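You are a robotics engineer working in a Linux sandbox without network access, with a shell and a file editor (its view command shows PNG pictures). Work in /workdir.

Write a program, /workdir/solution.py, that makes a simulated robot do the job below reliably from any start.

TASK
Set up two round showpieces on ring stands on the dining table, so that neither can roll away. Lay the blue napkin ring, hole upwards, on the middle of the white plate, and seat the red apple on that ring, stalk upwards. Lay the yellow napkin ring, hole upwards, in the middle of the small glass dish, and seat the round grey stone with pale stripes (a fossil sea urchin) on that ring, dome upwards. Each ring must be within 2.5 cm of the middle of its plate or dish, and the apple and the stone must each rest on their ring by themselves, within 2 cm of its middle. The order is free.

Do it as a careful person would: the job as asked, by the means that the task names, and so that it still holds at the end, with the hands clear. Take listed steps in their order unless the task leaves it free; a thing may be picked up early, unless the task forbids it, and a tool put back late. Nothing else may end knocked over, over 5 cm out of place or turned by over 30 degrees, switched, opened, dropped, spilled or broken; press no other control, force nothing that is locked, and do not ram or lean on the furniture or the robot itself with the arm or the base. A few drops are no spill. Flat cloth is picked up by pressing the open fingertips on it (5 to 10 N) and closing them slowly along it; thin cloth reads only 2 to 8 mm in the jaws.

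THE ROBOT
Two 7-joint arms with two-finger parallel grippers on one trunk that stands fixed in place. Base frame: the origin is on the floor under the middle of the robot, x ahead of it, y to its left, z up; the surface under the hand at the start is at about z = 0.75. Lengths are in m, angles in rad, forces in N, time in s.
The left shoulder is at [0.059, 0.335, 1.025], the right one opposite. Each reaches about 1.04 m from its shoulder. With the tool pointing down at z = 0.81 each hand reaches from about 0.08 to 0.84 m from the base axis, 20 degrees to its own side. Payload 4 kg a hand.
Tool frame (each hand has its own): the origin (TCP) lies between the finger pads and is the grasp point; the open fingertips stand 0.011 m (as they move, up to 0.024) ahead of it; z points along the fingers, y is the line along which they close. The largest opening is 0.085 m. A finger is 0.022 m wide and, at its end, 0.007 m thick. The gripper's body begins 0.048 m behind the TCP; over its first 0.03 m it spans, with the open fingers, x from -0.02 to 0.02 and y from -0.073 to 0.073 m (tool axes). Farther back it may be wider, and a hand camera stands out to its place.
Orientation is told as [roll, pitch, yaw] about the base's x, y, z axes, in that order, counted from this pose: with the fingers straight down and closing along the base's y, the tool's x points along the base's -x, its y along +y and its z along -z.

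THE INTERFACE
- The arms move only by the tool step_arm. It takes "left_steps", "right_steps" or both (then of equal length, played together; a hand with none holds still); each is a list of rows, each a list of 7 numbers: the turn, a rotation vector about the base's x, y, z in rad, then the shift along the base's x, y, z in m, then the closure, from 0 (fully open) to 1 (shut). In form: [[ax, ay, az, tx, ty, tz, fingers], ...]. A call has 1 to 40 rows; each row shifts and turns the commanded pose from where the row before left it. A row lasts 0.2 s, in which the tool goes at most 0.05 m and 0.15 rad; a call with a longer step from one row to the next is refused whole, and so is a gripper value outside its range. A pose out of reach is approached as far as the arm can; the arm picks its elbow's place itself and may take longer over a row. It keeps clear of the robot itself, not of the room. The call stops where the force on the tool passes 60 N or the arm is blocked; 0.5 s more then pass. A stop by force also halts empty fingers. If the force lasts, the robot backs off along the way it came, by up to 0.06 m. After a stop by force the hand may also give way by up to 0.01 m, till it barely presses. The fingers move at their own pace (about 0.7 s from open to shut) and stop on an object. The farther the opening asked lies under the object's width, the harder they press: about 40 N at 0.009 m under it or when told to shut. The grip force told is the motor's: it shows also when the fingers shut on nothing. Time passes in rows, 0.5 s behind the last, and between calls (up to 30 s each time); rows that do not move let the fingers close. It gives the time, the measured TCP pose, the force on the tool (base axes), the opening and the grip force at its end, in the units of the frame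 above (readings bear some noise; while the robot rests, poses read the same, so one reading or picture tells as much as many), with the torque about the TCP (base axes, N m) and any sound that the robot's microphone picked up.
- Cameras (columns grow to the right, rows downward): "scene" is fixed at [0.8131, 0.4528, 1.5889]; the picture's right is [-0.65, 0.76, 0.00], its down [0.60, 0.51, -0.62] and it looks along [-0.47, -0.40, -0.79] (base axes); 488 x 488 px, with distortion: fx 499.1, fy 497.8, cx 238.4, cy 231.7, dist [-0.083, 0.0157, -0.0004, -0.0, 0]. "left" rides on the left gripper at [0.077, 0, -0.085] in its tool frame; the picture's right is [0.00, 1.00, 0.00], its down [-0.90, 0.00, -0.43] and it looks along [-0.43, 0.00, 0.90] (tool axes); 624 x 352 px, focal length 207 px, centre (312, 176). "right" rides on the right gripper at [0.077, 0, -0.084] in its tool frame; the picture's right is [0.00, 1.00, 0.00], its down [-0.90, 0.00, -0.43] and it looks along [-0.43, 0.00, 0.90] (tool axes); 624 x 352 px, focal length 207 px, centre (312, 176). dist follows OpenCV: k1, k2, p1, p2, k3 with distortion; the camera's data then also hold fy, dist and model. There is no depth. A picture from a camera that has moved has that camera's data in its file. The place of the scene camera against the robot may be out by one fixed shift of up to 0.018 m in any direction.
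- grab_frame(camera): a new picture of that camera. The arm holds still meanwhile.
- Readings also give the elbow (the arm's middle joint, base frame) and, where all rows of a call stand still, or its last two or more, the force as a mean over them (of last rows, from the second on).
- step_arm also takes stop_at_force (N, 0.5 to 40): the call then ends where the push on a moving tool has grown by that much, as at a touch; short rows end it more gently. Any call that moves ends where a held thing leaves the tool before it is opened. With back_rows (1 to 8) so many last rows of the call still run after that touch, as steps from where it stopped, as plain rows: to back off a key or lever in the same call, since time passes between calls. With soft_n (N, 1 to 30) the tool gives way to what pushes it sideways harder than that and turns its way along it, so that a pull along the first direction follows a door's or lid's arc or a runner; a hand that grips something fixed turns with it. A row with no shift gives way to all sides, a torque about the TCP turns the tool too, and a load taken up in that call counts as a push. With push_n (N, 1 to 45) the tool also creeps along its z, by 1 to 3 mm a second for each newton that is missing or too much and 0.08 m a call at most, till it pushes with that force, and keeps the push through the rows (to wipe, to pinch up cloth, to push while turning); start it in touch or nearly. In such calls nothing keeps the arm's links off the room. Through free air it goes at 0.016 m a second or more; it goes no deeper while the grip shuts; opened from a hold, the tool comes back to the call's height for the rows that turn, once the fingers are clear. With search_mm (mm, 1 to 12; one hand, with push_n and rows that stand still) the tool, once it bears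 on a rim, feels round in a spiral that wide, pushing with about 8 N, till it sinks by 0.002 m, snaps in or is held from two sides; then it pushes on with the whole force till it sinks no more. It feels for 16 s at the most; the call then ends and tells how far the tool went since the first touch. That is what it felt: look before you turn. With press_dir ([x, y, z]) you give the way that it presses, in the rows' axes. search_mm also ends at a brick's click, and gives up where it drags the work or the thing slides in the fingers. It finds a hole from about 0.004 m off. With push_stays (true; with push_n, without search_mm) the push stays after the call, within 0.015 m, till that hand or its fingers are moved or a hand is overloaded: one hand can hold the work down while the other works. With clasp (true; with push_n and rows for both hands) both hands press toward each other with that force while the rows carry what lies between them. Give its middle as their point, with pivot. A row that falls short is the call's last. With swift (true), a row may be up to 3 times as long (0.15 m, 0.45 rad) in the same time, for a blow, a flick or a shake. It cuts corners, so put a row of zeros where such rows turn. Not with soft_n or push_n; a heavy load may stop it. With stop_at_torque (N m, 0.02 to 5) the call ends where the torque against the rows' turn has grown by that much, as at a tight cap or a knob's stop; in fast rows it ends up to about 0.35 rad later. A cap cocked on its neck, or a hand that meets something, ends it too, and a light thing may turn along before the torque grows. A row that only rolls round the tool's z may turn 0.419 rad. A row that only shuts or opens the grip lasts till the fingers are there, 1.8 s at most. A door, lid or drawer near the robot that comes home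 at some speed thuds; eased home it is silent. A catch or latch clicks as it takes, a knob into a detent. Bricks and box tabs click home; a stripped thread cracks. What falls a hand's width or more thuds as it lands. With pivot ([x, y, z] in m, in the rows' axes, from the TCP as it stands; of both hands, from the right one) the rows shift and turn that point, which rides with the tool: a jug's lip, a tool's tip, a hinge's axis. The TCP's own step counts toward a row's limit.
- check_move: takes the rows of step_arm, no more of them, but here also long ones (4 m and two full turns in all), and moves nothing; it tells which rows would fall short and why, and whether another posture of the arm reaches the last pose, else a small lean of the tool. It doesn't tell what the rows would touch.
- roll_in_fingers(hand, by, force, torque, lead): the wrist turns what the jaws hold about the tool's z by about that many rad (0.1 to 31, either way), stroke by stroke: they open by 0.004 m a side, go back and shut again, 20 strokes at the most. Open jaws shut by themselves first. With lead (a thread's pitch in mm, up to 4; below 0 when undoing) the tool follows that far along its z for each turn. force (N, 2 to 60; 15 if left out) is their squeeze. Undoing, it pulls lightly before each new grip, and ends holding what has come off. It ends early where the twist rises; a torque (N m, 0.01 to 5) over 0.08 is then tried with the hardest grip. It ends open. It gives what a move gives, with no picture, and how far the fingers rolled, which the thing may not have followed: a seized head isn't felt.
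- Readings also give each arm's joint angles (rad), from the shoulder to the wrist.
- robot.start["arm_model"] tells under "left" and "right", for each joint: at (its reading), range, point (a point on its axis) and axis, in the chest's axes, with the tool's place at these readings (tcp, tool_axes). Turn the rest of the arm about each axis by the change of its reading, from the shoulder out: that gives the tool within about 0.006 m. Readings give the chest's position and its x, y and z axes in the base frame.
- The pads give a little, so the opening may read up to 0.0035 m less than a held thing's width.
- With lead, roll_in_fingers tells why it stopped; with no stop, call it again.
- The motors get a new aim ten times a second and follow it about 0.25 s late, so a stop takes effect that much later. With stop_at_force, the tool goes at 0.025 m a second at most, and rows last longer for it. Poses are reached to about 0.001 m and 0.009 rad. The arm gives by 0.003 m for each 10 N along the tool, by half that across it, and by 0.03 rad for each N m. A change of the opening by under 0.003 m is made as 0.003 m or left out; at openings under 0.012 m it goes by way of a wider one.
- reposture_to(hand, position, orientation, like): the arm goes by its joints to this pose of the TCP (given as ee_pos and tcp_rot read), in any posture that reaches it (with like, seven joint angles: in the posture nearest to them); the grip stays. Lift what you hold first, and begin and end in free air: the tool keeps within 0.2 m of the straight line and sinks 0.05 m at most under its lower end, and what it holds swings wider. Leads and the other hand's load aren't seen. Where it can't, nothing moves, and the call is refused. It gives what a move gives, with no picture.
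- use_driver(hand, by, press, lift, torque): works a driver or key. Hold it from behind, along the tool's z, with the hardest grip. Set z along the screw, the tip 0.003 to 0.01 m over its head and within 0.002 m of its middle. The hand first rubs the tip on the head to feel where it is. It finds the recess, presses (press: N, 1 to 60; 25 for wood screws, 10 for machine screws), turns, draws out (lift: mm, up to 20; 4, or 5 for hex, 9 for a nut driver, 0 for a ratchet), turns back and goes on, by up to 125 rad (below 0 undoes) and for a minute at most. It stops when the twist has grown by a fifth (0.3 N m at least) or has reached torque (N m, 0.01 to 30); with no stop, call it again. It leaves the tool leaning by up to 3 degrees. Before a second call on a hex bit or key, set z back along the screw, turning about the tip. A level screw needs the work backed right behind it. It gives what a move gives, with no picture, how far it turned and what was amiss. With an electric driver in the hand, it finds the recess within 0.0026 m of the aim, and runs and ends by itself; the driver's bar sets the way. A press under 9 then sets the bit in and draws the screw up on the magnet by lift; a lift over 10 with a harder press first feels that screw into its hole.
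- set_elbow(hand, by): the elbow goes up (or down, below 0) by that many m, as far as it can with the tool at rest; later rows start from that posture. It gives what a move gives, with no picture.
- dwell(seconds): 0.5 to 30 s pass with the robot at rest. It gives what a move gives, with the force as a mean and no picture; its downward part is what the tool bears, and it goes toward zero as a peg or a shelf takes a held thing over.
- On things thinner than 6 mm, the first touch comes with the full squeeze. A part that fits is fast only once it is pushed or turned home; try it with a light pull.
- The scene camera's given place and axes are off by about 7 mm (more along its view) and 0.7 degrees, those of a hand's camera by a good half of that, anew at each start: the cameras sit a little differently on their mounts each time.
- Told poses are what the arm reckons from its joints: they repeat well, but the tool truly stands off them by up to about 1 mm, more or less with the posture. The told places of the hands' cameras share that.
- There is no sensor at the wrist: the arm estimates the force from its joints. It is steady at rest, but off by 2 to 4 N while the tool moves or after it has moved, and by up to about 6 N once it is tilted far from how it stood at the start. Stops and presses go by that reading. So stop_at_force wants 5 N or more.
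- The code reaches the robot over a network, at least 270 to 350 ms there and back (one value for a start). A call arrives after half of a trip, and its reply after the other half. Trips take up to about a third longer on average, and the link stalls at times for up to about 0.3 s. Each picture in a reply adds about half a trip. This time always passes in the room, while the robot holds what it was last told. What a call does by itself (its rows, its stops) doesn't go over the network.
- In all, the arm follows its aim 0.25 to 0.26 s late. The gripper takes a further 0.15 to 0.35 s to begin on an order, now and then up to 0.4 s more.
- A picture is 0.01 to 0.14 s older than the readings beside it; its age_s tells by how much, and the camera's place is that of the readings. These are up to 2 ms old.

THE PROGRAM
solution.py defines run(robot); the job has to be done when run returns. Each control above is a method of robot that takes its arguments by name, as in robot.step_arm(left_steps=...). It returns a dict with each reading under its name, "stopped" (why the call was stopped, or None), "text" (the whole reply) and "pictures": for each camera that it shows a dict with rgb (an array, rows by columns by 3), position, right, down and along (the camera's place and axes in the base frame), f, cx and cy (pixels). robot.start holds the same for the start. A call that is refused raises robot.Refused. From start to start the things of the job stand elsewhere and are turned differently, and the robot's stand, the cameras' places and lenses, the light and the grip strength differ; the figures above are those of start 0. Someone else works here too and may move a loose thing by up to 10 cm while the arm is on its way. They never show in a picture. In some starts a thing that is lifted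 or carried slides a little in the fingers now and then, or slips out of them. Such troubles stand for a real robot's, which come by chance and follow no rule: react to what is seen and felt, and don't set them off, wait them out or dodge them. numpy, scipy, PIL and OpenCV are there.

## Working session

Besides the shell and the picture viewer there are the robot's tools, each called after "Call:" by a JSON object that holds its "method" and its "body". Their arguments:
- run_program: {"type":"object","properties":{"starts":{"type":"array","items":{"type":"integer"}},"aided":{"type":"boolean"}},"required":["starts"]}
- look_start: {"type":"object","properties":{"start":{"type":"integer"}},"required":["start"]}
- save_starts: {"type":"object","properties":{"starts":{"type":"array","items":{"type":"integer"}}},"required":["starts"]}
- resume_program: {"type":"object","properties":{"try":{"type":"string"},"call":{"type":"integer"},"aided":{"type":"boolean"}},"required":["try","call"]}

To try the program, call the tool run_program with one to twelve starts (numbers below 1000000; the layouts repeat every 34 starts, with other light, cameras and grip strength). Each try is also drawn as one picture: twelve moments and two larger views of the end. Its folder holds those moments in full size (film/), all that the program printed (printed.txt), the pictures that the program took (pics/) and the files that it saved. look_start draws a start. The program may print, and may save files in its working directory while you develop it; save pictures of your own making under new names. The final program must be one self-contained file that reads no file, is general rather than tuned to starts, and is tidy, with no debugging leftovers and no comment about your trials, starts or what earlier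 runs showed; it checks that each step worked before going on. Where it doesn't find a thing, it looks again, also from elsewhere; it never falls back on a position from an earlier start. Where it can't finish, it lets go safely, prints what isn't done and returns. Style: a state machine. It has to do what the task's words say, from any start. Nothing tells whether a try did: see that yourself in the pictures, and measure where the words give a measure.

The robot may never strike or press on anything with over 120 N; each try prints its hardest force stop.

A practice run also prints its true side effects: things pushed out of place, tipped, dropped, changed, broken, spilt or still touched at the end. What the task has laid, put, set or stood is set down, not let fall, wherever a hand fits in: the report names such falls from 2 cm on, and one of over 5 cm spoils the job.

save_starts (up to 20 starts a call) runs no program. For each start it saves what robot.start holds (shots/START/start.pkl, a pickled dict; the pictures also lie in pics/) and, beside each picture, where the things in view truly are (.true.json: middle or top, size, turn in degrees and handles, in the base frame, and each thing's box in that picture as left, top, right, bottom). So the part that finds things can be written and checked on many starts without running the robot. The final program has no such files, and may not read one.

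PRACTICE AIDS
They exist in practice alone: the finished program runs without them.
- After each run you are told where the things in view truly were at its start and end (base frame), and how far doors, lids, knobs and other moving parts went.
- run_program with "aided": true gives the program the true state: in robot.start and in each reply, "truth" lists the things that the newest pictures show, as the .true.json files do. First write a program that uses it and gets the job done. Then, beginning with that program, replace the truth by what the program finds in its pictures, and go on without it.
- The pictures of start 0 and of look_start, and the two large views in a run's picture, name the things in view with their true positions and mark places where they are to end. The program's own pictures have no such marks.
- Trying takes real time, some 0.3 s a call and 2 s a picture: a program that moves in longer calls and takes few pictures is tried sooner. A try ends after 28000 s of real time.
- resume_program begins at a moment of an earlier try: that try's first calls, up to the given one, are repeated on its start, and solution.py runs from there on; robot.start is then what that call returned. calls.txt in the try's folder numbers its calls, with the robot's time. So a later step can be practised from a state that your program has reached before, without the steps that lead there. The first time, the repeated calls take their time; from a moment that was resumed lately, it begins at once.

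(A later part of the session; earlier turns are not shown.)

View /tmp/s140.png

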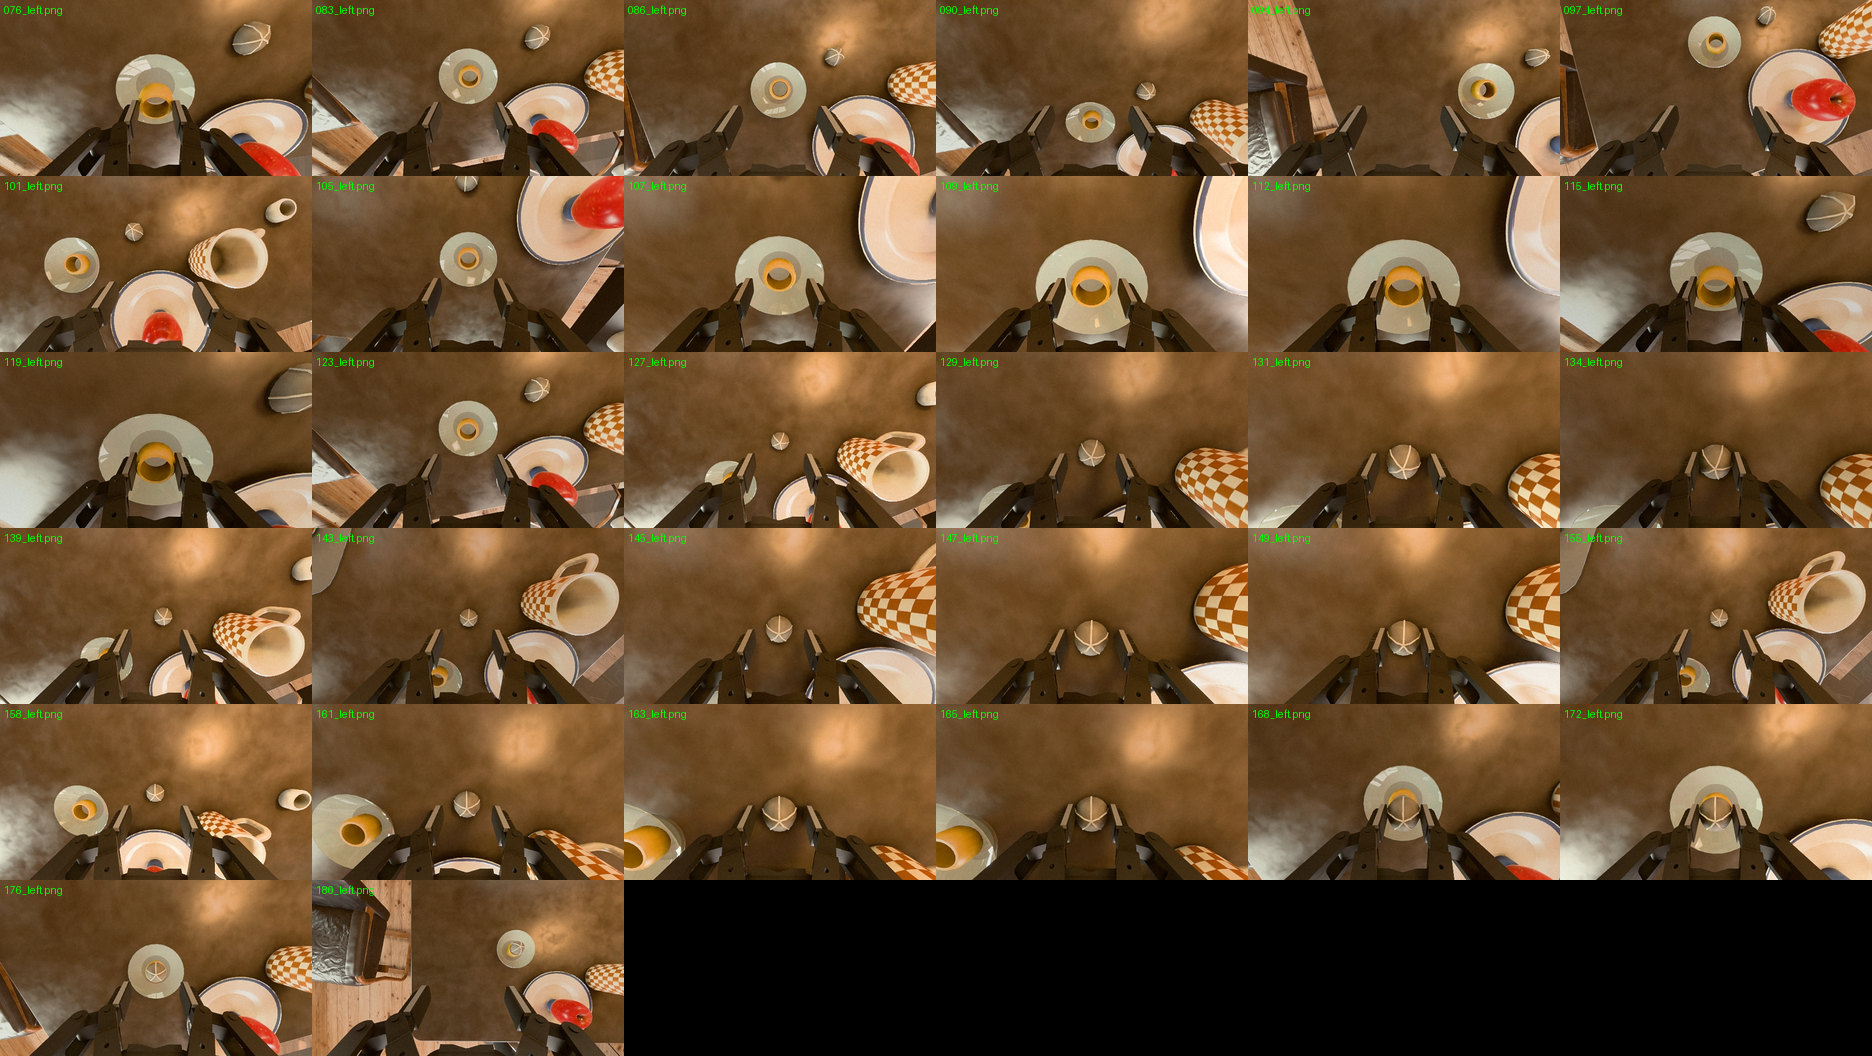

